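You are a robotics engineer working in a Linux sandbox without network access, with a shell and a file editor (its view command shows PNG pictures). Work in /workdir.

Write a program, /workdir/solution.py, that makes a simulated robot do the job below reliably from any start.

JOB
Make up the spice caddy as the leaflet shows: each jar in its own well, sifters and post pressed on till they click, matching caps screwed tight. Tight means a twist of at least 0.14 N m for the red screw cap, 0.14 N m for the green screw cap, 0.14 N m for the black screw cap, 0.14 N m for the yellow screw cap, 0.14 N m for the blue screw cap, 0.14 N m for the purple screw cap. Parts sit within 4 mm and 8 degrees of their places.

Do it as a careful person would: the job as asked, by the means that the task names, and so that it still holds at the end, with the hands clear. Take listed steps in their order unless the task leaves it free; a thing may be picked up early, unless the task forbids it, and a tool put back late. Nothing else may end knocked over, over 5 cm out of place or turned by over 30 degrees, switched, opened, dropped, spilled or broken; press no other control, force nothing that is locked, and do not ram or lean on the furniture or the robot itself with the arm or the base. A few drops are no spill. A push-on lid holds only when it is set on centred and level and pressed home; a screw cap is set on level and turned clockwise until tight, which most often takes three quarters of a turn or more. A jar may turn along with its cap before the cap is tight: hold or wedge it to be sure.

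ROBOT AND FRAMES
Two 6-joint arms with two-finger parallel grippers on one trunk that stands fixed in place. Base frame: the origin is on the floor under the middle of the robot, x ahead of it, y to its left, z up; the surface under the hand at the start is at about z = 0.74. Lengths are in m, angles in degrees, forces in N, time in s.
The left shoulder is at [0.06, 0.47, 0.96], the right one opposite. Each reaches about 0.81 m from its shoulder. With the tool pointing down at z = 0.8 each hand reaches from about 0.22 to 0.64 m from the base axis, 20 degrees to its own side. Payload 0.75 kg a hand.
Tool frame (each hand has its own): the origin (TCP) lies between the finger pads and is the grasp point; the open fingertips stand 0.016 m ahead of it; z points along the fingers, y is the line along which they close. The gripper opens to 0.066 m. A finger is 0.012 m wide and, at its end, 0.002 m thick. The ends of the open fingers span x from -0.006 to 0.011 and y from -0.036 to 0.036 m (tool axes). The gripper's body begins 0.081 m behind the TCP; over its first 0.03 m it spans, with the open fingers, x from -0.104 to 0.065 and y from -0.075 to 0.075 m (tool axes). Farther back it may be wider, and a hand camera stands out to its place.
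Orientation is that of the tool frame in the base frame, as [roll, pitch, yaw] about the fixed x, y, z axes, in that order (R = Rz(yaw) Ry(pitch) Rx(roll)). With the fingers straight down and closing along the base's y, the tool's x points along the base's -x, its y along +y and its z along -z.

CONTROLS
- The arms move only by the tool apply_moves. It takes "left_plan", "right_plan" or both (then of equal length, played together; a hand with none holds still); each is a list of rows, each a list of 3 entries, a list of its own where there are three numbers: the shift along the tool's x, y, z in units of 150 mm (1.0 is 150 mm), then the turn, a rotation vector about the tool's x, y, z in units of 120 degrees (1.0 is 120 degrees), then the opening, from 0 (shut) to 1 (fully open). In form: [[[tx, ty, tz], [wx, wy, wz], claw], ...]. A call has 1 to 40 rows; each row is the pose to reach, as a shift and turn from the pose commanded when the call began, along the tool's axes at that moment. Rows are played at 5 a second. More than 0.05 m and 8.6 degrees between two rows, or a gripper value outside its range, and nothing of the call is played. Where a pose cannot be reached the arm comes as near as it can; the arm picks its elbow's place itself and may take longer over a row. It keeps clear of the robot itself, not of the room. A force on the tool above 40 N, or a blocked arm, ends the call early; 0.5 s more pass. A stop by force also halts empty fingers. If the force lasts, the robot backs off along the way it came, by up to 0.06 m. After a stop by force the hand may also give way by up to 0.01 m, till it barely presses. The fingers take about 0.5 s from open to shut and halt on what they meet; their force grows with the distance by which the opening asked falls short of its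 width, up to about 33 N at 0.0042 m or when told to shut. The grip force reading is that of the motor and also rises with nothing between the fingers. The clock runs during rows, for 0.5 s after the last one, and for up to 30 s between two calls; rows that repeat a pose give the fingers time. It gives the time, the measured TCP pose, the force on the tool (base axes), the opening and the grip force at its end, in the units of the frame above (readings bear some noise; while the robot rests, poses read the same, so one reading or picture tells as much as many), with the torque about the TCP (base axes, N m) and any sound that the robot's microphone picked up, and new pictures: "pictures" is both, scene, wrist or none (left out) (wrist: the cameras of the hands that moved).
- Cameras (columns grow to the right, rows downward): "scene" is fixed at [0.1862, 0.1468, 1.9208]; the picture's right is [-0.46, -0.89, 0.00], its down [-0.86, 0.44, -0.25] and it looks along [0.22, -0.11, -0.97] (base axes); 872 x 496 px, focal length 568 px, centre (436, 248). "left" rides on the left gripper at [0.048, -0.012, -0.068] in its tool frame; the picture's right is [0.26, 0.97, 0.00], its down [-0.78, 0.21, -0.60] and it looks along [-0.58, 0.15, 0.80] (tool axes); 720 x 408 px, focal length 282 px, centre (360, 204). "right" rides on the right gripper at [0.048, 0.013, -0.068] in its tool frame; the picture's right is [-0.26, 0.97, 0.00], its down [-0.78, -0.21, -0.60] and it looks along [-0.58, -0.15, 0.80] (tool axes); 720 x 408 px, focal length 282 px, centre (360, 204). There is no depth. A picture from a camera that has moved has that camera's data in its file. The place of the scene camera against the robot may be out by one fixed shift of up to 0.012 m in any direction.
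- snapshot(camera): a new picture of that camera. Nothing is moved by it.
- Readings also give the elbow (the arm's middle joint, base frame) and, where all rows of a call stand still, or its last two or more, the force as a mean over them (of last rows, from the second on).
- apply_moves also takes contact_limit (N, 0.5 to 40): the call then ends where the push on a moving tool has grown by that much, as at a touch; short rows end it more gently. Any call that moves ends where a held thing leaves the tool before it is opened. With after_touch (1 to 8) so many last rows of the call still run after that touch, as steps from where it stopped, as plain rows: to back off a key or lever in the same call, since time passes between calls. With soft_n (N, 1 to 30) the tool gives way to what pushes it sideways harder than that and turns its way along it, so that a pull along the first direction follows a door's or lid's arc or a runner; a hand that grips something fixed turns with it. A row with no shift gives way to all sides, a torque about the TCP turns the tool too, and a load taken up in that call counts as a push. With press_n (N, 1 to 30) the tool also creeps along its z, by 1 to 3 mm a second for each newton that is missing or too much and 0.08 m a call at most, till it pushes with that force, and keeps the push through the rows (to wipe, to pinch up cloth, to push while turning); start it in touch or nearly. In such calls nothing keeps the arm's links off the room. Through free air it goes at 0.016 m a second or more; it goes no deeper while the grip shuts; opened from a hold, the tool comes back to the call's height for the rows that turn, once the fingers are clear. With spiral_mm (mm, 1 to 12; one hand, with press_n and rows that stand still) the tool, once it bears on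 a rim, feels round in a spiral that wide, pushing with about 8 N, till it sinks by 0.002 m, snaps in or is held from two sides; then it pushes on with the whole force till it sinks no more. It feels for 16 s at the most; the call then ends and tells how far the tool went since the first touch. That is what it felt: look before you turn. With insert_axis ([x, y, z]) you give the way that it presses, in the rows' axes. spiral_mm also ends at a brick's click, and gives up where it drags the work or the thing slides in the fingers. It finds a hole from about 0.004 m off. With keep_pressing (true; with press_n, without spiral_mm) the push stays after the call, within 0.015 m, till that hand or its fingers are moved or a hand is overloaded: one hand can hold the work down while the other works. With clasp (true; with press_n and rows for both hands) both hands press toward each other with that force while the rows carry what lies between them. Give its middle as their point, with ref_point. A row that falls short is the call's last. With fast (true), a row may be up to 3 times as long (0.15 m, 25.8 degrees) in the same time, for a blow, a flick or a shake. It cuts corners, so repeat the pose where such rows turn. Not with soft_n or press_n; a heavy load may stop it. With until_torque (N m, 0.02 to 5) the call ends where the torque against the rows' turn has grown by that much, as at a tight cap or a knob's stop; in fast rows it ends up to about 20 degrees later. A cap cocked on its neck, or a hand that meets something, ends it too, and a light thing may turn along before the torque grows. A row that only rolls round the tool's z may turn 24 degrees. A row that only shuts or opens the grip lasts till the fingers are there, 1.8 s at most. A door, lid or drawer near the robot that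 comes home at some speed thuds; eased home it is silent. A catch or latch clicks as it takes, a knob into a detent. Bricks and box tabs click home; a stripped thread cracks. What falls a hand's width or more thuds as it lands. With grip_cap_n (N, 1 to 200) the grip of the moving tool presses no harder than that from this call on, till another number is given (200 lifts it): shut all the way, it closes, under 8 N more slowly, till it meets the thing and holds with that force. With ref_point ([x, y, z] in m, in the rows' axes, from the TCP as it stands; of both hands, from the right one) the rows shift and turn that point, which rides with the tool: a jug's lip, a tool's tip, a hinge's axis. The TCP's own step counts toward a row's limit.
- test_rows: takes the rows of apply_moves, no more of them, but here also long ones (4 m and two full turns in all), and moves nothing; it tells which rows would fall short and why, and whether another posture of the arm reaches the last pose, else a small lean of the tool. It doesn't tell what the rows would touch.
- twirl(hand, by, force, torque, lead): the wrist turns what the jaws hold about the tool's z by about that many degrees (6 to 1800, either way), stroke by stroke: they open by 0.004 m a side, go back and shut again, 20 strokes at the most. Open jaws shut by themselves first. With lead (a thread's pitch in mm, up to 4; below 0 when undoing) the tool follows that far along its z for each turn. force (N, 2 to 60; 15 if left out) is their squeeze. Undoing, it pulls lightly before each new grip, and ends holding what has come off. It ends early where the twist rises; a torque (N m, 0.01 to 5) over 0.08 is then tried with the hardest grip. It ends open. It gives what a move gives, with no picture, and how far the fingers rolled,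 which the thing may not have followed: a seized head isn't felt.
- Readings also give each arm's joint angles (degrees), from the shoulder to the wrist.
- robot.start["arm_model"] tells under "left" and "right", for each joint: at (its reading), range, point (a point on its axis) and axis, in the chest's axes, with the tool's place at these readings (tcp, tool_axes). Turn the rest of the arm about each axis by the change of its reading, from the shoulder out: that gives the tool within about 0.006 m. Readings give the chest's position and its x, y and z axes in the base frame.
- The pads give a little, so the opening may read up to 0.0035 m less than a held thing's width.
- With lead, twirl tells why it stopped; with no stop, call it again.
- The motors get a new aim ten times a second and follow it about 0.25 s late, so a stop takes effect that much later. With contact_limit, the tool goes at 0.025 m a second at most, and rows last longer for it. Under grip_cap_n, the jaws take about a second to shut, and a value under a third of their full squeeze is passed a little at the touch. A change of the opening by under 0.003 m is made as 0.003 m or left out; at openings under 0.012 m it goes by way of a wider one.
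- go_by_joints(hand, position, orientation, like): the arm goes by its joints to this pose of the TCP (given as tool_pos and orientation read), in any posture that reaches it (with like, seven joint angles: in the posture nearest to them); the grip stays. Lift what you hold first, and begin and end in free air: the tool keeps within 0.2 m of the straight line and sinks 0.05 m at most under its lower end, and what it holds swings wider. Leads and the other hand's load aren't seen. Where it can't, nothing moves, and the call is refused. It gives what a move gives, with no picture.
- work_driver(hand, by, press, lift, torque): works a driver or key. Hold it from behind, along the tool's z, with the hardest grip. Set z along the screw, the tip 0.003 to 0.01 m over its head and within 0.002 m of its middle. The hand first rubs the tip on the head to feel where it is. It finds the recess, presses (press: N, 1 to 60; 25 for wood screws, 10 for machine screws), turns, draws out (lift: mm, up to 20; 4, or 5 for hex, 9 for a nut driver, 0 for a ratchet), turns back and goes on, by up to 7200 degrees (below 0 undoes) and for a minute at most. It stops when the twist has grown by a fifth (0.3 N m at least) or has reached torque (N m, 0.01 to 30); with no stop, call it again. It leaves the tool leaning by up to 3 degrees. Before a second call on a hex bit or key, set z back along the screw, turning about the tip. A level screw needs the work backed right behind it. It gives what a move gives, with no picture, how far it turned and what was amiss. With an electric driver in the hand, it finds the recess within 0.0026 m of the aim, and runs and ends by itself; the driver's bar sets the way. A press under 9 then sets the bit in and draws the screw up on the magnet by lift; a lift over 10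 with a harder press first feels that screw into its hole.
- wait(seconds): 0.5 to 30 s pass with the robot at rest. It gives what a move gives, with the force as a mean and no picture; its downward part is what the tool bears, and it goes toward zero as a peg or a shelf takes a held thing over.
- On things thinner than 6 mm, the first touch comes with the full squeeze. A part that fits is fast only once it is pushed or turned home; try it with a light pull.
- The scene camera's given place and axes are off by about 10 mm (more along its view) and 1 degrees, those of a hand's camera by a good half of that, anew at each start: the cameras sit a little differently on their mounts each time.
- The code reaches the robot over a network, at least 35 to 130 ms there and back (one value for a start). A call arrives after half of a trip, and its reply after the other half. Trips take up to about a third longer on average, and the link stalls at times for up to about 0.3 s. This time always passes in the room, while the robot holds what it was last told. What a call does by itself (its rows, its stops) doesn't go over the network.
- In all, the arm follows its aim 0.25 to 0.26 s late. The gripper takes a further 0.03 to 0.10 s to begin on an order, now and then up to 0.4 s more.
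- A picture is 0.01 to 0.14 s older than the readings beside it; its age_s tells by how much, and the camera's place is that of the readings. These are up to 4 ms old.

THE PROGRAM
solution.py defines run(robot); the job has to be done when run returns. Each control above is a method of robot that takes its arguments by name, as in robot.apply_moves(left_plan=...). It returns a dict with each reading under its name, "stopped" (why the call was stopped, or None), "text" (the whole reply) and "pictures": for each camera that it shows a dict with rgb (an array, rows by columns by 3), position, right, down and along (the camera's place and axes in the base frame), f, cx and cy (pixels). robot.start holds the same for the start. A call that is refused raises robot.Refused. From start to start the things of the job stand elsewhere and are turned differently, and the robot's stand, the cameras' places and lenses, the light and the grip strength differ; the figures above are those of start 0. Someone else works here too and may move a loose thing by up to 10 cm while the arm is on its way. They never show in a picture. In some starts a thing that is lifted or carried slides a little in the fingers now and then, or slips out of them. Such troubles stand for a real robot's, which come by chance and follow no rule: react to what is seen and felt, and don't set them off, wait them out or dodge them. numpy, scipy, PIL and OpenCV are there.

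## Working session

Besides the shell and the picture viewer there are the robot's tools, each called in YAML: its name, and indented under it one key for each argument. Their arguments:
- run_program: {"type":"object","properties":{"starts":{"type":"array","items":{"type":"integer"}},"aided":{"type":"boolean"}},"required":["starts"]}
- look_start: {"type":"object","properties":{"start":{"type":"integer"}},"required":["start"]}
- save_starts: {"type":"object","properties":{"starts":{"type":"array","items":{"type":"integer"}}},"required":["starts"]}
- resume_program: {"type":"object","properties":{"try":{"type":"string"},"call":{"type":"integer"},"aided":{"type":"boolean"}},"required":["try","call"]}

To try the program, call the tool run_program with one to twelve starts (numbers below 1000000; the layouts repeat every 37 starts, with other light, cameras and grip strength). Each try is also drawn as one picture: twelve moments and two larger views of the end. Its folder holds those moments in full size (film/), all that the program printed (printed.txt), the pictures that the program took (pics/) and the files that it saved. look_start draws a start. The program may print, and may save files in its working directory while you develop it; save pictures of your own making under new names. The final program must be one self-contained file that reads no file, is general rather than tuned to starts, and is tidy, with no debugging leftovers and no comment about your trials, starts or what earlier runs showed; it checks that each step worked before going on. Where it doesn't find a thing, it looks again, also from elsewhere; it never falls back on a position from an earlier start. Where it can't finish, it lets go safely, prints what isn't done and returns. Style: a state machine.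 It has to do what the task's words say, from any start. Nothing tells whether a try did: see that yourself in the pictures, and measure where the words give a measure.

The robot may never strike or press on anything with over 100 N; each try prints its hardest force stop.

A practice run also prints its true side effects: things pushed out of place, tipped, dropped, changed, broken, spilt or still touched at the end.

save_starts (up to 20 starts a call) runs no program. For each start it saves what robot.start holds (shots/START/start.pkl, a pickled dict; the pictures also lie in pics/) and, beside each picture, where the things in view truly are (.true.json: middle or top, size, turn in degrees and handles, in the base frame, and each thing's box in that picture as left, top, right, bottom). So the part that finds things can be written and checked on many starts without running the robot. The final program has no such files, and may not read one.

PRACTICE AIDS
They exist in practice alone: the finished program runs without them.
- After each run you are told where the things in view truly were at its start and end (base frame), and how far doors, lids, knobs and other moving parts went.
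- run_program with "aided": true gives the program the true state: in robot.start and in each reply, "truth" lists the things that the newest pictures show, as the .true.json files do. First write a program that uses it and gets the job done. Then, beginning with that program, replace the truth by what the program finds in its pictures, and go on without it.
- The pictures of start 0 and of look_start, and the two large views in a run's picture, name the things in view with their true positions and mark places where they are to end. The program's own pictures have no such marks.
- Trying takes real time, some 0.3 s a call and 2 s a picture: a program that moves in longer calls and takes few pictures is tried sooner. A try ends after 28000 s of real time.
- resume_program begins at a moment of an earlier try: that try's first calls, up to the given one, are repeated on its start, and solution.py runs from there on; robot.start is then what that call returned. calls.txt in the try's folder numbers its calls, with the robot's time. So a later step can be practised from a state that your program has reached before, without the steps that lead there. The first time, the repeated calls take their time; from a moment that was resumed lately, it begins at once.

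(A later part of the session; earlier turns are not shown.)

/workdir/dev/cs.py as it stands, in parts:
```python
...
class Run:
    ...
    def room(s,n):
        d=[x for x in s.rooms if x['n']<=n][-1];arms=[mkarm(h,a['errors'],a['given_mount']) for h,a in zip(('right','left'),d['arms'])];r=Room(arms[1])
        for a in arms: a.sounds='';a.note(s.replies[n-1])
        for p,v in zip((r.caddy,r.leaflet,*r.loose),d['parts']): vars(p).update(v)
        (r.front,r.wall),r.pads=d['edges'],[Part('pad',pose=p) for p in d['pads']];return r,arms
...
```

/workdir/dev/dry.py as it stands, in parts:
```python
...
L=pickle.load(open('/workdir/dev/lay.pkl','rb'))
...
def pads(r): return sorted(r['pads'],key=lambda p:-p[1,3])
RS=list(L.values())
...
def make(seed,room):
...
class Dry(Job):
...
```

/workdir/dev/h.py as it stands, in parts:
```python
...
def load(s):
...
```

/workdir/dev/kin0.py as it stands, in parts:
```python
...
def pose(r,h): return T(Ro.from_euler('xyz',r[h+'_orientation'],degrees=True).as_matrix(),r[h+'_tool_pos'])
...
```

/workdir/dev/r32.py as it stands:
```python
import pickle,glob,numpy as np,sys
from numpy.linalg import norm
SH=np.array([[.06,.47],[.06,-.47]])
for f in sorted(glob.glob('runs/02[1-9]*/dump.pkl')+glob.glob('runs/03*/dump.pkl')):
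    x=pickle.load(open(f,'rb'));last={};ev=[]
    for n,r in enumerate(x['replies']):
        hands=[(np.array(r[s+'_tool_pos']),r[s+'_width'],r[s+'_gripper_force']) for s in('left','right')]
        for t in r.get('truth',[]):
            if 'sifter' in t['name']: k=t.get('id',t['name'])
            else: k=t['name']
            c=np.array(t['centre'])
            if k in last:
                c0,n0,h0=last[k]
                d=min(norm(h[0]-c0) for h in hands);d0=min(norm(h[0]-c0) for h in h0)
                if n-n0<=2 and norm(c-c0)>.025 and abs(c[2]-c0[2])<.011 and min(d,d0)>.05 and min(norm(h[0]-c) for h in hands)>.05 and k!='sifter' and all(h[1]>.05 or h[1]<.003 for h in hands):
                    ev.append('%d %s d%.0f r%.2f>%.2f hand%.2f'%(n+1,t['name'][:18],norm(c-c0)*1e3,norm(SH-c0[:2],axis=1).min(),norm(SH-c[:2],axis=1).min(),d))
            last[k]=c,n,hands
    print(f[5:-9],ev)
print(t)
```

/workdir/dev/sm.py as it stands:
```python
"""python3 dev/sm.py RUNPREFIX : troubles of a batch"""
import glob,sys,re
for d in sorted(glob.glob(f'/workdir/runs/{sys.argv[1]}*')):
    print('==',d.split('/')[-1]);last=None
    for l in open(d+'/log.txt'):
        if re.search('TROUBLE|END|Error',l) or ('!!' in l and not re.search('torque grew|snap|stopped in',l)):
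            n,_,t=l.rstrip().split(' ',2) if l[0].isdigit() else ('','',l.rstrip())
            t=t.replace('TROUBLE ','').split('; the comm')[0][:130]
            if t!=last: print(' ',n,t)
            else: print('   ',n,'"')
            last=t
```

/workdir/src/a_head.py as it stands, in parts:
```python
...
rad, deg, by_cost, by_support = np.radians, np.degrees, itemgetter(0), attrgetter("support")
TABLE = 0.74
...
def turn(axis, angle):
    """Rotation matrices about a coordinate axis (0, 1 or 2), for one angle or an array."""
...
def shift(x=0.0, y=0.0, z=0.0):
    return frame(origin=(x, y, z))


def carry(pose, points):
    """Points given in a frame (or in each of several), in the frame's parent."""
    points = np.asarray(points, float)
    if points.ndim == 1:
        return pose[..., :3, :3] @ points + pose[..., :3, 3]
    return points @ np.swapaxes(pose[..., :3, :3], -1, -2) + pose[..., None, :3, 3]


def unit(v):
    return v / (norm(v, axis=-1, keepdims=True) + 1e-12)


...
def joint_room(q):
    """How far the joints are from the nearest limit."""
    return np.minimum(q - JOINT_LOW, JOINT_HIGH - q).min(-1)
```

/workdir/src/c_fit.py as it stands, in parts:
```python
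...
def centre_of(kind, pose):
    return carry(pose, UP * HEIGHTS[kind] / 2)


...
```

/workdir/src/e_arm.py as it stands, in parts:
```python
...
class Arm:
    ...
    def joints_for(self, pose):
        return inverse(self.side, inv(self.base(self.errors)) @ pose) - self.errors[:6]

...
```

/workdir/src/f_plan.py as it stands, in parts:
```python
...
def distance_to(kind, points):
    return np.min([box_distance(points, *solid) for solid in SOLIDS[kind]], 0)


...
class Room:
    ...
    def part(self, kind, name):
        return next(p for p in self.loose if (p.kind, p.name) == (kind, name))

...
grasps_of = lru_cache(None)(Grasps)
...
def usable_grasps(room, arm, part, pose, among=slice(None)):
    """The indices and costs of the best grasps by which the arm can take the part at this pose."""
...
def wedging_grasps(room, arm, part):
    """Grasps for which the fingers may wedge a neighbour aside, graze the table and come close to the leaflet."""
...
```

run_program:
  starts: [324,325,326,327,328,329,330,331,332,333,334,335]

```text
start 324: the program ran to its end; ended at 2150 s after 1539 calls; force stops 0; side effects: none; picture: runs/031_start324/film.png
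truly, at the start (base frame, m): spice caddy middle [0.533, 0.073, 0.769], turned -93.0 degrees; square paprika jar middle [0.534, 0.257, 0.792], turned 80.0 degrees; square thyme jar middle [0.318, 0.629, 0.762], turned 86.0 degrees; square pepper jar middle [0.404, 0.642, 0.762], turned 16.0 degrees; square mustard jar middle [0.505, 0.479, 0.802], turned -85.0 degrees; square salt jar middle [0.502, 0.367, 0.802], turned -118.0 degrees; square onion jar middle [0.309, 0.451, 0.802], turned 46.0 degrees; sifter middle [0.382, -0.134, 0.756], turned -165.0 degrees; red screw cap middle [0.651, -0.158, 0.753], turned -13.0 degrees; sifter middle [0.419, -0.255, 0.756], turned 28.0 degrees; green screw cap middle [0.306, -0.087, 0.753], turned 180.0 degrees; sifter middle [0.458, -0.454, 0.746], turned -52.0 degrees; black screw cap middle [0.556, -0.408, 0.753], turned 14.0 degrees; sifter middle [0.637, -0.244, 0.751], turned -152.0 degrees; yellow screw cap middle [0.496, -0.319, 0.763], turned -90.0 degrees; sifter middle [0.307, -0.149, 0.756], turned -155.0 degrees
truly, at the end (base frame, m): spice caddy middle [0.436, 0.174, 0.769], turned -93.0 degrees; square paprika jar middle [0.393, 0.256, 0.802], turned 84.0 degrees; square thyme jar middle [0.39, 0.176, 0.802], turned 174.0 degrees; square pepper jar middle [0.386, 0.096, 0.802], turned -96.0 degrees; square mustard jar middle [0.485, 0.251, 0.802], turned 175.0 degrees; square salt jar middle [0.481, 0.171, 0.802], turned -6.0 degrees; square onion jar middle [0.478, 0.092, 0.802], turned -5.0 degrees; red screw cap middle [0.393, 0.256, 0.847], turned -35.0 degrees; green screw cap middle [0.39, 0.176, 0.847], turned 7.0 degrees; black screw cap middle [0.386, 0.096, 0.847], turned -139.0 degrees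; yellow screw cap middle [0.485, 0.251, 0.847], turned 151.0 degrees; blue screw cap middle [0.481, 0.171, 0.847], turned -169.0 degrees; purple screw cap middle [0.478, 0.092, 0.847], turned 53.0 degrees; carrying post middle [0.436, 0.174, 0.847], turned -68.0 degrees; tea light middle [0.4, -0.567, 0.748], turned -90.0 degrees; slate board middle [0.449, 0.432, 0.745], turned -92.0 degrees
The spice caddy is made up.

start 325: the program ran to its end; ended at 2052 s after 1500 calls; force stops 0; side effects: none; picture: runs/031_start325/film.png
truly, at the start (base frame, m): spice caddy middle [0.535, 0.083, 0.769], turned -83.0 degrees; square paprika jar middle [0.418, 0.42, 0.802], turned 135.0 degrees; square thyme jar middle [0.498, 0.261, 0.762], turned -8.0 degrees; square pepper jar middle [0.616, 0.268, 0.776], turned -1.0 degrees; square mustard jar middle [0.52, 0.495, 0.802], turned -79.0 degrees; square salt jar middle [0.709, 0.521, 0.762], turned 111.0 degrees; square onion jar middle [0.352, 0.523, 0.802], turned -30.0 degrees; sifter middle [0.504, -0.172, 0.756], turned -175.0 degrees; red screw cap middle [0.33, -0.053, 0.753], turned 93.0 degrees; sifter middle [0.409, -0.094, 0.746], turned 175.0 degrees; green screw cap middle [0.635, -0.311, 0.759], turned 168.0 degrees; sifter middle [0.295, -0.124, 0.753], turned 98.0 degrees; black screw cap middle [0.608, -0.414, 0.753], turned 157.0 degrees; sifter middle [0.388, -0.246, 0.756], turned -107.0 degrees; yellow screw cap middle [0.492, -0.31, 0.763], turned -91.0 degrees; sifter middle [0.486, -0.402, 0.746], turned -38.0 degrees
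truly, at the end (base frame, m): spice caddy middle [0.429, 0.173, 0.769], turned -84.0 degrees; square paprika jar middle [0.374, 0.248, 0.802], turned 94.0 degrees; square thyme jar middle [0.383, 0.168, 0.802], turned 93.0 degrees; square pepper jar middle [0.392, 0.089, 0.802], turned 93.0 degrees; square mustard jar middle [0.466, 0.258, 0.802], turned -87.0 degrees; square salt jar middle [0.475, 0.178, 0.802], turned 94.0 degrees; square onion jar middle [0.483, 0.099, 0.802], turned 3.0 degrees; red screw cap middle [0.374, 0.248, 0.847], turned -72.0 degrees; green screw cap middle [0.383, 0.168, 0.847], turned 18.0 degrees; black screw cap middle [0.392, 0.089, 0.847], turned 34.0 degrees; yellow screw cap middle [0.466, 0.258, 0.847], turned 138.0 degrees; blue screw cap middle [0.475, 0.178, 0.847], turned 91.0 degrees; purple screw cap middle [0.483, 0.099, 0.847], turned 109.0 degrees; carrying post middle [0.429, 0.173, 0.847], turned 11.0 degrees; tea light middle [0.4, -0.567, 0.748], turned -90.0 degrees; slate board middle [0.468, 0.443, 0.745], turned -86.0 degrees
The spice caddy is made up.

start 326: the program ran to its end; ended at 2126 s after 1542 calls; force stops 0; side effects: none; picture: runs/031_start326/film.png
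truly, at the start (base frame, m): spice caddy middle [0.528, 0.045, 0.769], turned -84.0 degrees; square paprika jar middle [0.32, 0.218, 0.792], turned 19.0 degrees; square thyme jar middle [0.313, 0.376, 0.802], turned -173.0 degrees; square pepper jar middle [0.287, 0.591, 0.762], turned -79.0 degrees; square mustard jar middle [0.506, 0.472, 0.802], turned -72.0 degrees; square salt jar middle [0.409, 0.413, 0.802], turned 17.0 degrees; square onion jar middle [0.54, 0.227, 0.792], turned 171.0 degrees; sifter middle [0.569, -0.131, 0.746], turned 100.0 degrees; red screw cap middle [0.643, -0.444, 0.753], turned 1.0 degrees; sifter middle [0.357, -0.131, 0.746], turned -142.0 degrees; green screw cap middle [0.348, -0.048, 0.753], turned 122.0 degrees; sifter middle [0.317, -0.259, 0.756], turned -86.0 degrees; black screw cap middle [0.503, -0.452, 0.753], turned 43.0 degrees; sifter middle [0.429, -0.434, 0.746], turned 0.0 degrees; yellow screw cap middle [0.496, -0.369, 0.763], turned -90.0 degrees; sifter middle [0.495, -0.281, 0.756], turned -8.0 degrees
truly, at the end (base frame, m): spice caddy middle [0.411, 0.136, 0.769], turned -86.0 degrees; square paprika jar middle [0.359, 0.212, 0.802], turned 2.0 degrees; square thyme jar middle [0.365, 0.132, 0.802], turned 92.0 degrees; square pepper jar middle [0.371, 0.052, 0.802], turned 1.0 degrees; square mustard jar middle [0.451, 0.219, 0.802], turned -178.0 degrees; square salt jar middle [0.457, 0.139, 0.802], turned 2.0 degrees; square onion jar middle [0.463, 0.059, 0.802], turned 91.0 degrees; red screw cap middle [0.359, 0.212, 0.847], turned -122.0 degrees; green screw cap middle [0.365, 0.132, 0.847], turned -13.0 degrees; black screw cap middle [0.371, 0.052, 0.847], turned -74.0 degrees; yellow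 screw cap middle [0.451, 0.219, 0.847], turned -164.0 degrees; blue screw cap middle [0.457, 0.139, 0.847], turned -133.0 degrees; purple screw cap middle [0.463, 0.059, 0.847], turned 121.0 degrees; carrying post middle [0.411, 0.136, 0.847], turned -108.0 degrees; slate board middle [0.46, 0.415, 0.745], turned -79.0 degrees; tea light middle [0.4, -0.617, 0.748], turned -90.0 degrees
The spice caddy is made up.

start 327: the program ran to its end; ended at 2261 s after 1514 calls; force stops 0; side effects: none; picture: runs/031_start327/film.png
truly, at the start (base frame, m): spice caddy middle [0.478, 0.042, 0.769], turned -85.0 degrees; square paprika jar middle [0.278, 0.229, 0.792], turned 156.0 degrees; square thyme jar middle [0.31, 0.446, 0.802], turned 45.0 degrees; square pepper jar middle [0.298, 0.592, 0.762], turned 6.0 degrees; square mustard jar middle [0.476, 0.447, 0.802], turned -82.0 degrees; square salt jar middle [0.554, 0.324, 0.802], turned 10.0 degrees; square onion jar middle [0.475, 0.591, 0.762], turned -64.0 degrees; sifter middle [0.377, -0.126, 0.746], turned -3.0 degrees; red screw cap middle [0.476, -0.296, 0.763], turned 119.0 degrees; sifter middle [0.32, -0.3, 0.756], turned -110.0 degrees; green screw cap middle [0.456, -0.137, 0.753], turned 65.0 degrees; sifter middle [0.271, -0.125, 0.746], turned -121.0 degrees; black screw cap middle [0.338, -0.453, 0.753], turned -80.0 degrees; sifter middle [0.298, -0.04, 0.746], turned -34.0 degrees; yellow screw cap middle [0.446, -0.369, 0.763], turned -90.0 degrees; sifter middle [0.558, -0.129, 0.746], turned -4.0 degrees
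truly, at the end (base frame, m): spice caddy middle [0.398, 0.129, 0.769], turned -87.0 degrees; square paprika jar middle [0.348, 0.207, 0.802], turned -90.0 degrees; square thyme jar middle [0.352, 0.127, 0.802], turned 0.0 degrees; square pepper jar middle [0.355, 0.047, 0.802], turned -90.0 degrees; square mustard jar middle [0.44, 0.211, 0.802], turned 180.0 degrees; square salt jar middle [0.444, 0.131, 0.802], turned 0.0 degrees; square onion jar middle [0.447, 0.051, 0.802], turned 1.0 degrees; red screw cap middle [0.348, 0.207, 0.847], turned 31.0 degrees; green screw cap middle [0.352, 0.127, 0.847], turned -76.0 degrees; black screw cap middle [0.355, 0.047, 0.847], turned -88.0 degrees; yellow screw cap middle [0.44, 0.211, 0.847], turned -179.0 degrees; blue screw cap middle [0.444, 0.131, 0.847], turned 121.0 degrees; purple screw cap middle [0.447, 0.051, 0.847], turned -42.0 degrees; carrying post middle [0.398, 0.129, 0.847], turned -79.0 degrees; slate board middle [0.422, 0.399, 0.745], turned -89.0 degrees; tea light middle [0.35, -0.617, 0.748], turned -90.0 degrees
The spice caddy is made up.

start 328: the program ran to its end; ended at 1944 s after 1365 calls; force stops 0; side effects: none; picture: runs/031_start328/film.png
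truly, at the start (base frame, m): spice caddy middle [0.459, 0.053, 0.769], turned -93.0 degrees; square paprika jar middle [0.514, 0.361, 0.802], turned 133.0 degrees; square thyme jar middle [0.463, 0.219, 0.779], turned 92.0 degrees; square pepper jar middle [0.308, 0.402, 0.802], turned -86.0 degrees; square mustard jar middle [0.452, 0.46, 0.802], turned -80.0 degrees; square salt jar middle [0.359, 0.491, 0.802], turned -124.0 degrees; square onion jar middle [0.533, 0.443, 0.802], turned 32.0 degrees; sifter middle [0.583, -0.134, 0.746], turned -6.0 degrees; red screw cap middle [0.49, -0.463, 0.753], turned 129.0 degrees; sifter middle [0.384, -0.462, 0.746], turned 179.0 degrees; green screw cap middle [0.335, -0.14, 0.753], turned -107.0 degrees; sifter middle [0.284, -0.494, 0.746], turned 93.0 degrees; black screw cap middle [0.534, -0.335, 0.763], turned 106.0 degrees; sifter middle [0.304, -0.225, 0.756], turned 10.0 degrees; yellow screw cap middle [0.446, -0.369, 0.763], turned -90.0 degrees; sifter middle [0.422, -0.128, 0.746], turned 56.0 degrees
truly, at the end (base frame, m): spice caddy middle [0.392, 0.118, 0.769], turned -94.0 degrees; square paprika jar middle [0.351, 0.201, 0.802], turned 84.0 degrees; square thyme jar middle [0.346, 0.121, 0.802], turned -97.0 degrees; square pepper jar middle [0.34, 0.042, 0.802], turned 173.0 degrees; square mustard jar middle [0.443, 0.195, 0.802], turned 173.0 degrees; square salt jar middle [0.437, 0.115, 0.802], turned 173.0 degrees; square onion jar middle [0.432, 0.035, 0.802], turned -7.0 degrees; red screw cap middle [0.351, 0.201, 0.847], turned 9.0 degrees; green screw cap middle [0.346, 0.121, 0.847], turned 38.0 degrees; black screw cap middle [0.34, 0.042, 0.847], turned -36.0 degrees; yellow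 screw cap middle [0.443, 0.195, 0.847], turned -7.0 degrees; blue screw cap middle [0.437, 0.115, 0.847], turned 143.0 degrees; purple screw cap middle [0.432, 0.035, 0.847], turned 53.0 degrees; carrying post middle [0.392, 0.118, 0.847], turned -65.0 degrees; slate board middle [0.4, 0.409, 0.745], turned -87.0 degrees; bamboo board middle [0.405, -0.292, 0.745], turned -90.0 degrees
The spice caddy is made up.

start 329: the program ran to its end; ended at 2227 s after 1534 calls; force stops 0; side effects: none; picture: runs/031_start329/film.png
truly, at the start (base frame, m): spice caddy middle [0.529, 0.056, 0.769], turned -80.0 degrees; square paprika jar middle [0.358, 0.365, 0.802], turned 9.0 degrees; square thyme jar middle [0.47, 0.641, 0.762], turned -98.0 degrees; square pepper jar middle [0.361, 0.613, 0.792], turned 154.0 degrees; square mustard jar middle [0.532, 0.476, 0.802], turned -96.0 degrees; square salt jar middle [0.467, 0.235, 0.762], turned 10.0 degrees; square onion jar middle [0.31, 0.226, 0.792], turned -171.0 degrees; sifter middle [0.327, 0.147, 0.746], turned -49.0 degrees; red screw cap middle [0.599, -0.383, 0.753], turned 38.0 degrees; sifter middle [0.303, -0.24, 0.756], turned -120.0 degrees; green screw cap middle [0.342, -0.131, 0.763], turned 121.0 degrees; sifter middle [0.436, -0.319, 0.756], turned 58.0 degrees; black screw cap middle [0.679, -0.323, 0.753], turned -179.0 degrees; sifter middle [0.524, -0.409, 0.746], turned 151.0 degrees; yellow screw cap middle [0.498, -0.315, 0.763], turned -89.0 degrees; sifter middle [0.293, 0.022, 0.746], turned 80.0 degrees
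truly, at the end (base frame, m): spice caddy middle [0.423, 0.153, 0.769], turned -82.0 degrees; square paprika jar middle [0.366, 0.226, 0.802], turned -84.0 degrees; square thyme jar middle [0.377, 0.147, 0.802], turned 6.0 degrees; square pepper jar middle [0.389, 0.067, 0.802], turned 96.0 degrees; square mustard jar middle [0.457, 0.239, 0.802], turned -174.0 degrees; square salt jar middle [0.468, 0.16, 0.802], turned 96.0 degrees; square onion jar middle [0.48, 0.081, 0.802], turned 96.0 degrees; red screw cap middle [0.366, 0.226, 0.847], turned -118.0 degrees; green screw cap middle [0.377, 0.147, 0.847], turned -10.0 degrees; black screw cap middle [0.389, 0.067, 0.847], turned 52.0 degrees; yellow screw cap middle [0.457, 0.239, 0.847], turned 169.0 degrees; blue screw cap middle [0.468, 0.16, 0.847], turned -24.0 degrees; purple screw cap middle [0.48, 0.081, 0.847], turned 67.0 degrees; carrying post middle [0.423, 0.153, 0.847], turned -84.0 degrees; tea light middle [0.4, -0.567, 0.748], turned -90.0 degrees; slate board middle [0.468, 0.443, 0.745], turned -103.0 degrees
The spice caddy is made up.

start 330: the program ran to its end; ended at 2033 s after 1423 calls; force stops 0; side effects: none; picture: runs/031_start330/film.png
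truly, at the start (base frame, m): spice caddy middle [0.445, 0.097, 0.769], turned -89.0 degrees; square paprika jar middle [0.616, 0.596, 0.762], turned 132.0 degrees; square thyme jar middle [0.301, 0.167, 0.792], turned 95.0 degrees; square pepper jar middle [0.51, 0.437, 0.802], turned -38.0 degrees; square mustard jar middle [0.44, 0.518, 0.802], turned -76.0 degrees; square salt jar middle [0.318, 0.5, 0.802], turned 76.0 degrees; square onion jar middle [0.415, 0.645, 0.762], turned -145.0 degrees; sifter middle [0.408, -0.083, 0.746], turned -175.0 degrees; red screw cap middle [0.508, -0.39, 0.753], turned -151.0 degrees; sifter middle [0.355, -0.293, 0.756], turned 175.0 degrees; green screw cap middle [0.593, -0.166, 0.758], turned -93.0 degrees; sifter middle [0.404, -0.421, 0.746], turned 59.0 degrees; black screw cap middle [0.333, -0.382, 0.753], turned 75.0 degrees; sifter middle [0.472, -0.169, 0.756], turned -91.0 degrees; yellow screw cap middle [0.446, -0.319, 0.763], turned -90.0 degrees; sifter middle [0.341, -0.167, 0.756], turned -78.0 degrees
truly, at the end (base frame, m): spice caddy middle [0.312, 0.152, 0.769], turned -90.0 degrees; square paprika jar middle [0.267, 0.232, 0.802], turned -93.0 degrees; square thyme jar middle [0.266, 0.152, 0.802], turned 177.0 degrees; square pepper jar middle [0.266, 0.072, 0.802], turned -93.0 degrees; square mustard jar middle [0.359, 0.232, 0.802], turned 178.0 degrees; square salt jar middle [0.358, 0.152, 0.802], turned 87.0 degrees; square onion jar middle [0.358, 0.072, 0.802], turned 87.0 degrees; red screw cap middle [0.267, 0.232, 0.847], turned -48.0 degrees; green screw cap middle [0.266, 0.152, 0.847], turned 117.0 degrees; black screw cap middle [0.266, 0.072, 0.847], turned -123.0 degrees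; yellow screw cap middle [0.359, 0.232, 0.847], turned 134.0 degrees; blue screw cap middle [0.358, 0.152, 0.847], turned 117.0 degrees; purple screw cap middle [0.358, 0.072, 0.847], turned -34.0 degrees; carrying post middle [0.312, 0.152, 0.847], turned -105.0 degrees; slate board middle [0.391, 0.464, 0.745], turned -83.0 degrees; tea light middle [0.35, -0.567, 0.748], turned -90.0 degrees
The spice caddy is made up.

start 331: the program ran to its end; ended at 1935 s after 1353 calls; force stops 0; side effects: none; picture: runs/031_start331/film.png
truly, at the start (base frame, m): spice caddy middle [0.505, 0.092, 0.769], turned -90.0 degrees; square paprika jar middle [0.399, 0.313, 0.802], turned -85.0 degrees; square thyme jar middle [0.594, 0.523, 0.802], turned 62.0 degrees; square pepper jar middle [0.384, 0.611, 0.762], turned -16.0 degrees; square mustard jar middle [0.515, 0.464, 0.802], turned -87.0 degrees; square salt jar middle [0.622, 0.264, 0.792], turned -38.0 degrees; square onion jar middle [0.553, 0.3, 0.802], turned -87.0 degrees; sifter middle [0.44, -0.08, 0.746], turned -11.0 degrees; red screw cap middle [0.398, -0.34, 0.763], turned 41.0 degrees; sifter middle [0.595, -0.215, 0.756], turned -75.0 degrees; green screw cap middle [0.332, -0.044, 0.753], turned 35.0 degrees; sifter middle [0.313, -0.298, 0.756], turned 103.0 degrees; black screw cap middle [0.484, -0.398, 0.753], turned 164.0 degrees; sifter middle [0.343, -0.149, 0.756], turned 65.0 degrees; yellow screw cap middle [0.496, -0.319, 0.763], turned -90.0 degrees; sifter middle [0.3, -0.23, 0.756], turned -159.0 degrees
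truly, at the end (base frame, m): spice caddy middle [0.424, 0.143, 0.769], turned -91.0 degrees; square paprika jar middle [0.379, 0.224, 0.802], turned 176.0 degrees; square thyme jar middle [0.378, 0.144, 0.802], turned 86.0 degrees; square pepper jar middle [0.377, 0.064, 0.802], turned -94.0 degrees; square mustard jar middle [0.471, 0.222, 0.802], turned 176.0 degrees; square salt jar middle [0.47, 0.142, 0.802], turned -94.0 degrees; square onion jar middle [0.469, 0.062, 0.802], turned -93.0 degrees; red screw cap middle [0.379, 0.224, 0.847], turned -80.0 degrees; green screw cap middle [0.378, 0.144, 0.847], turned -128.0 degrees; black screw cap middle [0.377, 0.064, 0.847], turned -7.0 degrees; yellow screw cap middle [0.471, 0.222, 0.847], turned 44.0 degrees; blue screw cap middle [0.47, 0.142, 0.847], turned 162.0 degrees; purple screw cap middle [0.469, 0.062, 0.847], turned -166.0 degrees; carrying post middle [0.424, 0.143, 0.847], turned -54.0 degrees; slate board middle [0.457, 0.42, 0.745], turned -94.0 degrees; tea light middle [0.4, -0.567, 0.748], turned -90.0 degrees
The spice caddy is made up.

start 332: the program ran to its end; ended at 2293 s after 1583 calls; force stops 0; side effects: none; picture: runs/031_start332/film.png
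truly, at the start (base frame, m): spice caddy middle [0.514, 0.099, 0.769], turned -99.0 degrees; square paprika jar middle [0.322, 0.148, 0.792], turned -42.0 degrees; square thyme jar middle [0.476, 0.257, 0.786], turned -7.0 degrees; square pepper jar middle [0.531, 0.257, 0.784], turned 159.0 degrees; square mustard jar middle [0.494, 0.474, 0.802], turned -81.0 degrees; square salt jar middle [0.455, 0.374, 0.802], turned -36.0 degrees; square onion jar middle [0.289, 0.609, 0.762], turned -71.0 degrees; sifter middle [0.595, -0.079, 0.746], turned 73.0 degrees; red screw cap middle [0.36, -0.191, 0.763], turned 113.0 degrees; sifter middle [0.301, -0.078, 0.746], turned 48.0 degrees; green screw cap middle [0.332, -0.403, 0.753], turned -47.0 degrees; sifter middle [0.417, -0.363, 0.754], turned 151.0 degrees; black screw cap middle [0.634, -0.233, 0.759], turned -83.0 degrees; sifter middle [0.354, 0.039, 0.746], turned 133.0 degrees; yellow screw cap middle [0.496, -0.319, 0.763], turned -90.0 degrees; sifter middle [0.743, -0.353, 0.746], turned -57.0 degrees
truly, at the end (base frame, m): spice caddy middle [0.437, 0.151, 0.769], turned -99.0 degrees; square paprika jar middle [0.404, 0.237, 0.802], turned -102.0 degrees; square thyme jar middle [0.391, 0.158, 0.802], turned 78.0 degrees; square pepper jar middle [0.378, 0.08, 0.802], turned -102.0 degrees; square mustard jar middle [0.495, 0.222, 0.802], turned 168.0 degrees; square salt jar middle [0.482, 0.143, 0.802], turned -12.0 degrees; square onion jar middle [0.469, 0.065, 0.802], turned -12.0 degrees; red screw cap middle [0.404, 0.237, 0.847], turned 3.0 degrees; green screw cap middle [0.391, 0.158, 0.847], turned -135.0 degrees; black screw cap middle [0.378, 0.08, 0.847], turned -100.0 degrees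; yellow screw cap middle [0.495, 0.222, 0.847], turned -162.0 degrees; blue screw cap middle [0.482, 0.143, 0.847], turned 91.0 degrees; purple screw cap middle [0.469, 0.065, 0.847], turned -86.0 degrees; carrying post middle [0.437, 0.151, 0.847], turned -124.0 degrees; slate board middle [0.441, 0.424, 0.745], turned -88.0 degrees; tea light middle [0.4, -0.567, 0.748], turned -90.0 degrees
The spice caddy is made up.

start 333: the program ran to its end; ended at 2048 s after 1443 calls; force stops 0; side effects: none; picture: runs/031_start333/film.png
truly, at the start (base frame, m): spice caddy middle [0.503, 0.112, 0.769], turned -90.0 degrees; square paprika jar middle [0.363, 0.625, 0.762], turned 84.0 degrees; square thyme jar middle [0.312, 0.464, 0.802], turned 17.0 degrees; square pepper jar middle [0.442, 0.569, 0.792], turned 6.0 degrees; square mustard jar middle [0.488, 0.479, 0.802], turned -80.0 degrees; square salt jar middle [0.441, 0.376, 0.802], turned -108.0 degrees; square onion jar middle [0.318, 0.257, 0.792], turned -70.0 degrees; sifter middle [0.325, -0.055, 0.746], turned 95.0 degrees; red screw cap middle [0.542, -0.257, 0.763], turned 178.0 degrees; sifter middle [0.297, 0.061, 0.746], turned -105.0 degrees; green screw cap middle [0.434, -0.387, 0.753], turned -63.0 degrees; sifter middle [0.336, -0.4, 0.746], turned -151.0 degrees; black screw cap middle [0.552, -0.416, 0.753], turned -33.0 degrees; sifter middle [0.713, -0.25, 0.746], turned -161.0 degrees; yellow screw cap middle [0.496, -0.319, 0.763], turned -90.0 degrees; sifter middle [0.316, -0.163, 0.756], turned -152.0 degrees
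truly, at the end (base frame, m): spice caddy middle [0.429, 0.165, 0.769], turned -91.0 degrees; square paprika jar middle [0.384, 0.245, 0.802], turned 87.0 degrees; square thyme jar middle [0.383, 0.166, 0.802], turned -93.0 degrees; square pepper jar middle [0.382, 0.086, 0.802], turned -93.0 degrees; square mustard jar middle [0.476, 0.245, 0.802], turned 177.0 degrees; square salt jar middle [0.475, 0.165, 0.802], turned 177.0 degrees; square onion jar middle [0.474, 0.085, 0.802], turned -3.0 degrees; red screw cap middle [0.384, 0.245, 0.847], turned 71.0 degrees; green screw cap middle [0.383, 0.166, 0.847], turned 131.0 degrees; black screw cap middle [0.382, 0.086, 0.847], turned -138.0 degrees; yellow screw cap middle [0.476, 0.245, 0.847], turned 178.0 degrees; blue screw cap middle [0.475, 0.165, 0.847], turned -2.0 degrees; purple screw cap middle [0.474, 0.085, 0.847], turned 176.0 degrees; carrying post middle [0.429, 0.165, 0.847], turned -23.0 degrees; slate board middle [0.436, 0.428, 0.745], turned -87.0 degrees; tea light middle [0.4, -0.567, 0.748], turned -90.0 degrees
The spice caddy is made up.

start 334: the program ran to its end; ended at 2175 s after 1553 calls; force stops 0; side effects: none; picture: runs/031_start334/film.png
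truly, at the start (base frame, m): spice caddy middle [0.534, 0.07, 0.769], turned -85.0 degrees; square paprika jar middle [0.703, 0.449, 0.762], turned 24.0 degrees; square thyme jar middle [0.457, 0.517, 0.802], turned 174.0 degrees; square pepper jar middle [0.368, 0.186, 0.762], turned 70.0 degrees; square mustard jar middle [0.515, 0.462, 0.802], turned -72.0 degrees; square salt jar middle [0.597, 0.257, 0.762], turned -43.0 degrees; square onion jar middle [0.341, 0.338, 0.802], turned -144.0 degrees; sifter middle [0.331, -0.114, 0.746], turned -101.0 degrees; red screw cap middle [0.655, -0.389, 0.753], turned 20.0 degrees; sifter middle [0.567, -0.117, 0.746], turned -116.0 degrees; green screw cap middle [0.315, -0.292, 0.763], turned -16.0 degrees; sifter middle [0.301, -0.387, 0.756], turned 175.0 degrees; black screw cap middle [0.653, -0.317, 0.753], turned 171.0 degrees; sifter middle [0.351, -0.502, 0.746], turned 45.0 degrees; yellow screw cap middle [0.496, -0.369, 0.763], turned -90.0 degrees; sifter middle [0.492, -0.211, 0.756], turned -67.0 degrees
truly, at the end (base frame, m): spice caddy middle [0.387, 0.126, 0.769], turned -84.0 degrees; square thyme jar middle [0.341, 0.122, 0.802], turned -177.0 degrees; square pepper jar middle [0.349, 0.042, 0.802], turned 3.0 degrees; square mustard jar middle [0.424, 0.21, 0.802], turned 3.0 degrees; square salt jar middle [0.432, 0.131, 0.802], turned 3.0 degrees; square onion jar middle [0.44, 0.051, 0.802], turned -177.0 degrees; red screw cap middle [0.333, 0.201, 0.847], turned -86.0 degrees; green screw cap middle [0.341, 0.122, 0.847], turned 169.0 degrees; black screw cap middle [0.349, 0.042, 0.847], turned 96.0 degrees; yellow screw cap middle [0.424, 0.21, 0.847], turned 125.0 degrees; blue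 screw cap middle [0.432, 0.131, 0.847], turned 62.0 degrees; purple screw cap middle [0.44, 0.051, 0.847], turned -4.0 degrees; carrying post middle [0.387, 0.126, 0.847], turned -83.0 degrees; slate board middle [0.471, 0.404, 0.745], turned -79.0 degrees; tea light middle [0.4, -0.617, 0.748], turned -90.0 degrees; bamboo board middle [0.455, -0.292, 0.745], turned -90.0 degrees
The spice caddy is made up.

start 335: the program ran to its end; ended at 2311 s after 1611 calls; force stops 0; side effects: none; picture: runs/031_start335/film.png
truly, at the start (base frame, m): spice caddy middle [0.531, 0.095, 0.769], turned -94.0 degrees; square paprika jar middle [0.699, 0.424, 0.762], turned -109.0 degrees; square thyme jar middle [0.461, 0.624, 0.762], turned -48.0 degrees; square pepper jar middle [0.377, 0.474, 0.802], turned -45.0 degrees; square mustard jar middle [0.518, 0.472, 0.802], turned -94.0 degrees; square salt jar middle [0.552, 0.246, 0.786], turned 161.0 degrees; square onion jar middle [0.329, 0.259, 0.792], turned -66.0 degrees; sifter middle [0.573, -0.242, 0.756], turned 159.0 degrees; red screw cap middle [0.393, -0.32, 0.763], turned 6.0 degrees; sifter middle [0.302, 0.162, 0.746], turned 94.0 degrees; green screw cap middle [0.357, -0.05, 0.753], turned 63.0 degrees; sifter middle [0.458, -0.409, 0.746], turned 17.0 degrees; black screw cap middle [0.654, -0.355, 0.753], turned 20.0 degrees; sifter middle [0.344, -0.22, 0.756], turned 88.0 degrees; yellow screw cap middle [0.496, -0.319, 0.763], turned -90.0 degrees; sifter middle [0.574, -0.412, 0.746], turned 151.0 degrees
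truly, at the end (base frame, m): spice caddy middle [0.432, 0.169, 0.769], turned -91.0 degrees; square paprika jar middle [0.389, 0.25, 0.802], turned 176.0 degrees; square thyme jar middle [0.386, 0.17, 0.802], turned -4.0 degrees; square pepper jar middle [0.384, 0.09, 0.802], turned -94.0 degrees; square mustard jar middle [0.481, 0.248, 0.802], turned 176.0 degrees; square salt jar middle [0.478, 0.168, 0.802], turned -94.0 degrees; square onion jar middle [0.476, 0.088, 0.802], turned -4.0 degrees; red screw cap middle [0.389, 0.25, 0.847], turned -92.0 degrees; green screw cap middle [0.386, 0.17, 0.847], turned -96.0 degrees; black screw cap middle [0.384, 0.09, 0.847], turned -110.0 degrees; yellow screw cap middle [0.481, 0.248, 0.847], turned 160.0 degrees; blue screw cap middle [0.478, 0.168, 0.847], turned 37.0 degrees; purple screw cap middle [0.476, 0.088, 0.847], turned -6.0 degrees; carrying post middle [0.432, 0.169, 0.847], turned 71.0 degrees; tea light middle [0.4, -0.567, 0.748], turned -90.0 degrees; slate board middle [0.455, 0.435, 0.745], turned -101.0 degrees
The spice caddy is made up.
```

```bash
cd /workdir && cp -r src src_bak_031 && python3 dev/sm.py 031 | grep -v END | cut -c1-160 | tr '\n' ';' | sed 's/;==/\n==/g'; echo; wc -l dry_a.txt dry_b.txt; grep -h "BAD\|{" dry_a.txt dry_b.txt | cut -c1-330; pgrep -fa dry.py
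```

```text
== 031_start324;  695 pepper sifter the pepper sifter is not where it was
== 031_start325;  1211 pepper cap the pepper cap is not to be seen on its jar
== 031_start326;  634 mustard sifter the mustard sifter is not where it was
== 031_start327
== 031_start328
== 031_start329
== 031_start330
== 031_start331
== 031_start332;  544    !! pop None
== 031_start333;  1279 paprika cap the paprika cap is not where it was
== 031_start334
== 031_start335;  469 paprika jar the paprika jar is not where it was;  1351 pepper cap the pepper cap is not to be seen on its jar;
  29 dry_a.txt
  30 dry_b.txt
  59 total
13 BAD 39 83s (0.24, 0.69) {'thyme sifter: no way to take the th': 9} [('thyme sifter', [0.494, -0.91, 0.746], 0, np.float64(0.726), 0), ('thyme cap', [0.16, -0.294, 0.763], 0, np.float64(0.352), 1)]
200 BAD 40 94s (0.3, 0.64) moved salt cap {'onion sifter: no way to take the on': 7} [('onion sifter', [0.493, -0.971, 0.746], 0, np.float64(0.742), 0)]
205 BAD 49 108s (0.3, 0.64) moved salt cap {'onion sifter: no way to take the on': 8} [('onion sifter', [0.499, -0.979, 0.746], 0, np.float64(0.747), 0), ('paprika sifter', [0.12, -0.704, 0.746], 0, np.float64(0.542), 11)]
206 BAD 43 76s (0.3, 0.64) {'salt cap: no way to take the sa': 9} [('salt cap', [0.435, -0.86, 0.753], 0, np.float64(0.717), 0)]
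210 BAD 35 87s (0.3, 0.64) {'salt jar: no way to take the sa': 3} 
214 OK  35 66s (0.3, 0.64) moved onion sifter {'onion cap: no way to take the on': 1} 
229 BAD 41 77s (0.3, 0.64) moved paprika jar {'onion sifter: no way to take the on': 9} [('onion sifter', [0.481, -0.953, 0.746], 0, np.float64(0.734), 0)]
```

```bash
cd /workdir && python3 - <<'E'
import pickle,glob,numpy as np
s=pickle.load(open('shots/0/start.pkl','rb'));m=s['arm_model']['right']
print(type(m), list(m) if isinstance(m,dict) else len(m))
for j in (m['joints'] if isinstance(m,dict) and 'joints' in m else m): print(j if not isinstance(j,dict) else {k:j[k] for k in ('at','range')})
Q=[]
for f in glob.glob('runs/0*/dump.pkl'):
    try: x=pickle.load(open(f,'rb'))
    except Exception: continue
    for n,r in enumerate(x['replies']):
        for h in('left','right'):
            q=r[h+'_joint angles']
            if q[1]>69: Q.append((q[1],q[3],q[5],f[5:-9],n+1,h))
Q.sort(reverse=True);print(len(Q))
for q in Q[:14]: print(q)
E
```

```text
<class 'dict'> ['at', 'range', 'point', 'axis', 'slides', 'tcp', 'tool_axes']
at
range
point
axis
slides
tcp
tool_axes
36
(71.4, 16.2, 82.2, '022_start155', 1293, 'left')
(71.1, 19.0, 80.4, '022_start155', 1294, 'left')
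(71.1, 17.2, 81.3, '030_start320', 1268, 'left')
(71.0, 22.8, 93.3, '030_start312', 388, 'left')
(70.8, 20.6, 89.6, '031_start325', 742, 'left')
(70.8, 17.8, 81.8, '028_start229', 1356, 'left')
(70.7, 19.8, 71.6, '024_start210', 854, 'left')
(70.7, 19.1, 71.6, '024_start210', 853, 'left')
(70.6, 32.2, 109.2, '028_start255', 157, 'left')
(70.6, 32.1, 109.2, '028_start255', 156, 'left')
(70.5, 32.1, 109.4, '028_start255', 155, 'left')
(70.5, 19.9, 79.7, '030_start320', 1269, 'left')
(70.5, 13.6, 93.4, '023_start201', 885, 'right')
(70.4, 20.0, 91.1, '031_start330', 982, 'left')
```

```bash
cd /workdir && python3 - <<'E'
import pickle
s=pickle.load(open('shots/0/start.pkl','rb'));m=s['arm_model']['right'];print(m['at'],m['range'])
E
cat > dev/u1.py <<'E'
from dry import *
# reach of flat parts by radius
j=Dry(NS(Refused=Trouble,seed=0));make(13,j.room);room=j.room;arm=j.arms[0]
for p in room.loose: p.pose=None
print('pad',room.pads[1].pose[:2,3])
for kind in('sifter','cap'):
  p=room.part(kind,'ONION');g=grasps_of(kind)
  for r in np.arange(.69,.78,.01):
    p.pose=shift(*(arm.shoulder[:2]+r*unit(np.array([.74,.14]))),TABLE)
    c,k=usable_grasps(room,arm,p,p.pose);c2,k2=wedging_grasps(room,arm,p)
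    poses=p.pose@g.poses;q=arm.joints_for(poses);i=np.argmax(joint_room(q)-(abs(g.pitches)>55)*9)
    print(kind,'%.2f'%r,len(c),len(c2),g.pitches[c[:1]],k[:1].round(1),'| best',g.pitches[i],deg(q[i]).round())
E
cd dev && python3 u1.py
```

```text
[40.92, 8.73, 0.0, 80.91, 0.12, 91.61, 40.68] [[-175.0, 175.0], [-104.0, 70.0], [0.0, 0.0], [2.0, 178.0], [-175.0, 175.0], [-105.0, 126.0], [-175.0, 175.0]]
pad [ 0.456 -0.236]
sifter 0.69 34 34 [-30] [2.9] | best -46 [  6.  62.  59.  51.  24. 116.]
sifter 0.70 22 22 [39] [3.4] | best 54 [  5.  64.  60.  78.  22. -91.]
sifter 0.71 12 14 [39] [3.6] | best -46 [  14.   65.   53.  -30.   20. -139.]
sifter 0.72 2 6 [46] [4.7] | best 46 [ 10.  67.  47.  13.  20. -14.]
sifter 0.73 0 0 [] [] | best 54 [ 14.  69.  49. -52.  15.  61.]
sifter 0.74 0 0 [] [] | best -54 [  14.   71.   44.  -46.   16. -125.]
sifter 0.75 0 0 [] [] | best -54 [ 10.  74.  40.  21.  14. 159.]
sifter 0.76 0 0 [] [] | best -54 [ 10.  78.  31.  16.  19. 164.]
sifter 0.77 0 0 [] [] | best 0 [11. 79. 11.  1. 91. 12.]
sifter 0.78 0 0 [] [] | best 0 [11. 79. 11.  1. 91. 12.]
cap 0.69 32 32 [39] [3.] | best 54 [  5.  62.  62.  81.  21. -94.]
cap 0.70 24 26 [39] [3.2] | best 46 [ 14.  64.  55. -31.  20.  41.]
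cap 0.71 8 10 [46] [4.4] | best 46 [ 10.  65.  51.  13.  19. -15.]
cap 0.72 0 0 [] [] | best 46 [ 10.  68.  45.  12.  22. -13.]
cap 0.73 0 0 [] [] | best -54 [  14.   70.   47.  -48.   16. -123.]
cap 0.74 0 0 [] [] | best -54 [ 10.  72.  43.  22.  13. 157.]
cap 0.75 0 0 [] [] | best -54 [ 10.  75.  35.  17.  17. 163.]
cap 0.76 0 0 [] [] | best -54 [ 10.  81.  23.  13.  23. 167.]
cap 0.77 0 0 [] [] | best 0 [11. 79. 11.  1. 91. 12.]
cap 0.78 0 0 [] [] | best 0 [11. 79. 11.  1. 91. 12.]
```

```bash
cd /workdir && python3 dev/r32.py 2>/dev/null | grep -v "\[\]$" | head -40 | cut -c1-150; cat > dev/u2.py <<'E'
from dry import *
R=np.random.default_rng(0);SH=np.array([[.06,.47],[.06,-.47]])
rows=[]
for k,r in L.items():
    C=np.array([centre_of(p['kind'],p['pose'])[:2] for p in r['parts'][2:]]);d=norm(C[:,None]-SH,axis=2).min(1)
    rows.append((round(r['edges'][0],2),round(C[:,0].max()-r['edges'][0],2),round(d[6:18].max(),3),round(np.r_[d[:6],d[18]].max(),3)))
for x in sorted(rows): print(tuple(map(float,x)),end=' ')
for name,idx in(('flat',range(6,18)),('tall',[0,1,2,3,4,5,18])):
    out=[]
    for r in RS:
        for i in idx:
            p=r['parts'][2+i];c=centre_of(p['kind'],p['pose'])[:2]+turn(2,R.uniform(0,7,300))[:,:2,0]*R.uniform(.03,.1,(300,1))
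            ok=distance_to('leaflet',carry(inv(r['parts'][1]['pose']),np.c_[c,np.full(300,.75)]))>.005
            out+=list(norm(c[ok][:,None]-SH,axis=2).min(1))
    out=np.array(out);print('\n',name,[(t,round(float((out>t).mean()),4)) for t in(.7,.72,.738,.76,.78)])
E
cd dev && python3 u2.py
```

```text
021_start127 ['101 square thyme jar d62 r0.58>0.58 hand0.10']
022_start161 ['268 square onion jar d25 r0.71>0.72 hand0.06']
023_start208 ['232 spice caddy d65 r0.64>0.69 hand0.13']
024_start210 ['211 square salt jar d47 r0.43>0.48 hand0.06']
024_start211 ['161 spice caddy d55 r0.61>0.57 hand0.12']
024_start215 ['159 spice caddy d57 r0.63>0.58 hand0.13', '160 spice caddy d33 r0.58>0.54 hand0.10']
025_start217 ['957 yellow screw cap d71 r0.48>0.46 hand0.08']
025_start222 ['108 spice caddy d49 r0.57>0.56 hand0.12']
025_start224 ['1086 red screw cap d53 r0.37>0.42 hand0.09']
028_start226 ['1396 red screw cap d63 r0.48>0.43 hand0.06']
028_start229 ['204 spice caddy d92 r0.49>0.57 hand0.16']
028_start235 ['356 square onion jar d76 r0.72>0.80 hand0.09']
028_start262 ['112 spice caddy d80 r0.59>0.51 hand0.11']
029_start303 ['1012 blue screw cap d69 r0.53>0.46 hand0.06']
029_start305 ['256 square onion jar d55 r0.51>0.46 hand0.07']
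029_start311 ['255 square onion jar d30 r0.41>0.44 hand0.06']
{'name': 'blue screw cap', 'centre': [0.462, 0.141, 0.847], 'size': [0.046, 0.046, 0.026], 'yaw': -155.0, 'tilt': 0, 'foot_top_z': [0.834, 0.86]}
(0.19, 0.39, 0.621, 0.473) (0.2, 0.42, 0.605, 0.516) (0.2, 0.42, 0.62, 0.581) (0.2, 0.48, 0.651, 0.581) (0.24, 0.38, 0.67, 0.582) (0.24, 0.39, 0.651, 0.585) (0.24, 0.42, 0.609, 0.589) (0.24, 0.42, 0.661, 0.534) (0.24, 0.43, 0.686, 0.572) (0.24, 0.45, 0.648, 0.636) (0.24, 0.46, 0.717, 0.547) (0.24, 0.48, 0.634, 0.675) (0.24, 0.5, 0.702, 0.647) (0.25, 0.4, 0.627, 0.551) (0.25, 0.4, 0.643, 0.571) (0.25, 0.4, 0.67, 0.571) (0.25, 0.41, 0.648, 0.634) (0.25, 0.42, 0.632, 0.505) (0.25, 0.42, 0.643, 0.595) (0.25, 0.42, 0.67, 0.555) (0.25, 0.43, 0.651, 0.56) (0.25, 0.44, 0.638, 0.543) (0.25, 0.46, 0.623, 0.649) (0.25, 0.46, 0.683, 0.649) (0.25, 0.47, 0.686, 0.435) (0.25, 0.47, 0.721, 0.66) (0.25, 0.48, 0.693, 0.546) (0.25, 0.5, 0.697, 0.593) (0.25, 0.5, 0.718, 0.634) (0.29, 0.42, 0.666, 0.643) (0.29, 0.42, 0.673, 0.647) (0.29, 0.42, 0.716, 0.597) (0.29, 0.43, 0.688, 0.654) (0.29, 0.47, 0.671, 0.717) (0.3, 0.41, 0.669, 0.608) (0.3, 0.42, 0.703, 0.578) (0.3, 0.46, 0.716, 0.632) 
 flat [(0.7, 0.0399), (0.72, 0.0229), (0.738, 0.0125), (0.76, 0.0049), (0.78, 0.0017)]

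 tall [(0.7, 0.0107), (0.72, 0.0056), (0.738, 0.0029), (0.76, 0.0012), (0.78, 0.0006)]
```

```bash
cd /workdir && export OMP_NUM_THREADS=1; (timeout 280 python3 dev/dry.py 210 211 v p > /tmp/d210.txt 2>&1 &) ; timeout 280 python3 dev/dry.py 205 206 v p > /tmp/d205.txt 2>&1; sleep 5; grep -v "STATE \(choose\|take\|approach\|deliver\)\|grip" /tmp/d210.txt | grep -n -i "salt jar\|TROUBLE\|berth" | head -30 | cut -c1-150; echo; grep "plans\|TROUBLE\|STATE plan" /tmp/d205.txt | grep -i "sifter" | sed -n '14,50p' | cut -c1-130
```

```text
1:berth [0.4  0.13] onion jar salt jar onion sifter thyme cap
5:berth [0.4  0.13] salt jar onion sifter thyme cap
9:berth [0.4  0.13] salt jar thyme cap
13:berth [0.4  0.13] salt jar
14:STATE plan salt jar right [0.629 0.172 0.78 ]
15:plans salt jar []
18:berth [0.4  0.13] salt jar
19:STATE plan salt jar left [0.629 0.172 0.78 ]
20:plans salt jar []
23:berth [0.4  0.13] salt jar
24:STATE plan salt jar right [0.629 0.172 0.78 ]
25:plans salt jar []
26:TROUBLE there is no way to take the salt jar
27:STATE recover salt jar left [0.629 0.172 0.78 ]
28:berth [0.4  0.13] salt jar
29:STATE plan salt jar left [0.629 0.172 0.78 ]
30:plans salt jar []
31:TROUBLE there is no way to take the salt jar
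32:STATE recover salt jar left [0.629 0.172 0.78 ]
33:berth [0.4  0.13] salt jar
34:STATE plan salt jar left [0.629 0.172 0.78 ]
35:plans salt jar []
36:TROUBLE there is no way to take the salt jar
37:STATE recover salt jar left [0.629 0.172 0.78 ]
38:berth [0.4  0.13]
42:STATE search salt jar left False
116:210 BAD 35 75s (0.3, 0.64) {'salt jar: no way to take the sa': 3} 

STATE plan pepper sifter left [ 0.453 -0.483  0.746]
plans pepper sifter [(0.2, 'right', 10, True)]
STATE plan thyme sifter right [ 0.644 -0.204  0.756]
plans thyme sifter [(1.4, 'right', 20, True)]
STATE plan paprika sifter right [ 0.35  -0.414  0.753]
plans paprika sifter [(14.6, 'right', -10, False)]
STATE plan paprika sifter right [ 0.415 -0.06   0.746]
plans paprika sifter [(15.2, 'right', 10, False)]
STATE plan paprika sifter right [ 0.415 -0.06   0.746]
plans paprika sifter [(16.2, 'right', 10, False)]
STATE plan paprika sifter right [ 0.415 -0.06   0.746]
plans paprika sifter [(17.2, 'right', 10, False)]
STATE plan paprika sifter right [ 0.415 -0.06   0.746]
plans paprika sifter [(18.2, 'right', 10, False)]
STATE plan paprika sifter right [ 0.415 -0.06   0.746]
plans paprika sifter [(19.2, 'right', 10, False)]
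STATE plan paprika sifter right [ 0.415 -0.06   0.746]
plans paprika sifter [(20.2, 'right', 10, False)]
STATE plan paprika sifter right [ 0.415 -0.06   0.746]
plans paprika sifter [(21.2, 'right', 10, False)]
STATE plan onion sifter right [ 0.794 -0.335  0.746]
plans onion sifter []
TROUBLE there is no way to take the onion sifter
STATE plan onion sifter right [ 0.794 -0.335  0.746]
plans onion sifter []
TROUBLE there is no way to take the onion sifter
STATE plan paprika sifter right [ 0.415 -0.06   0.746]
plans paprika sifter [(22.5, 'right', -10, False)]
STATE plan paprika sifter right [ 0.415 -0.06   0.746]
plans paprika sifter [(23.5, 'right', -10, False)]
STATE plan paprika sifter right [ 0.415 -0.06   0.746]
plans paprika sifter [(24.5, 'right', -10, False)]
STATE plan onion sifter right [ 0.794 -0.335  0.746]
plans onion sifter []
TROUBLE there is no way to take the onion sifter
STATE plan onion sifter right [ 0.794 -0.335  0.746]
plans onion sifter []
```

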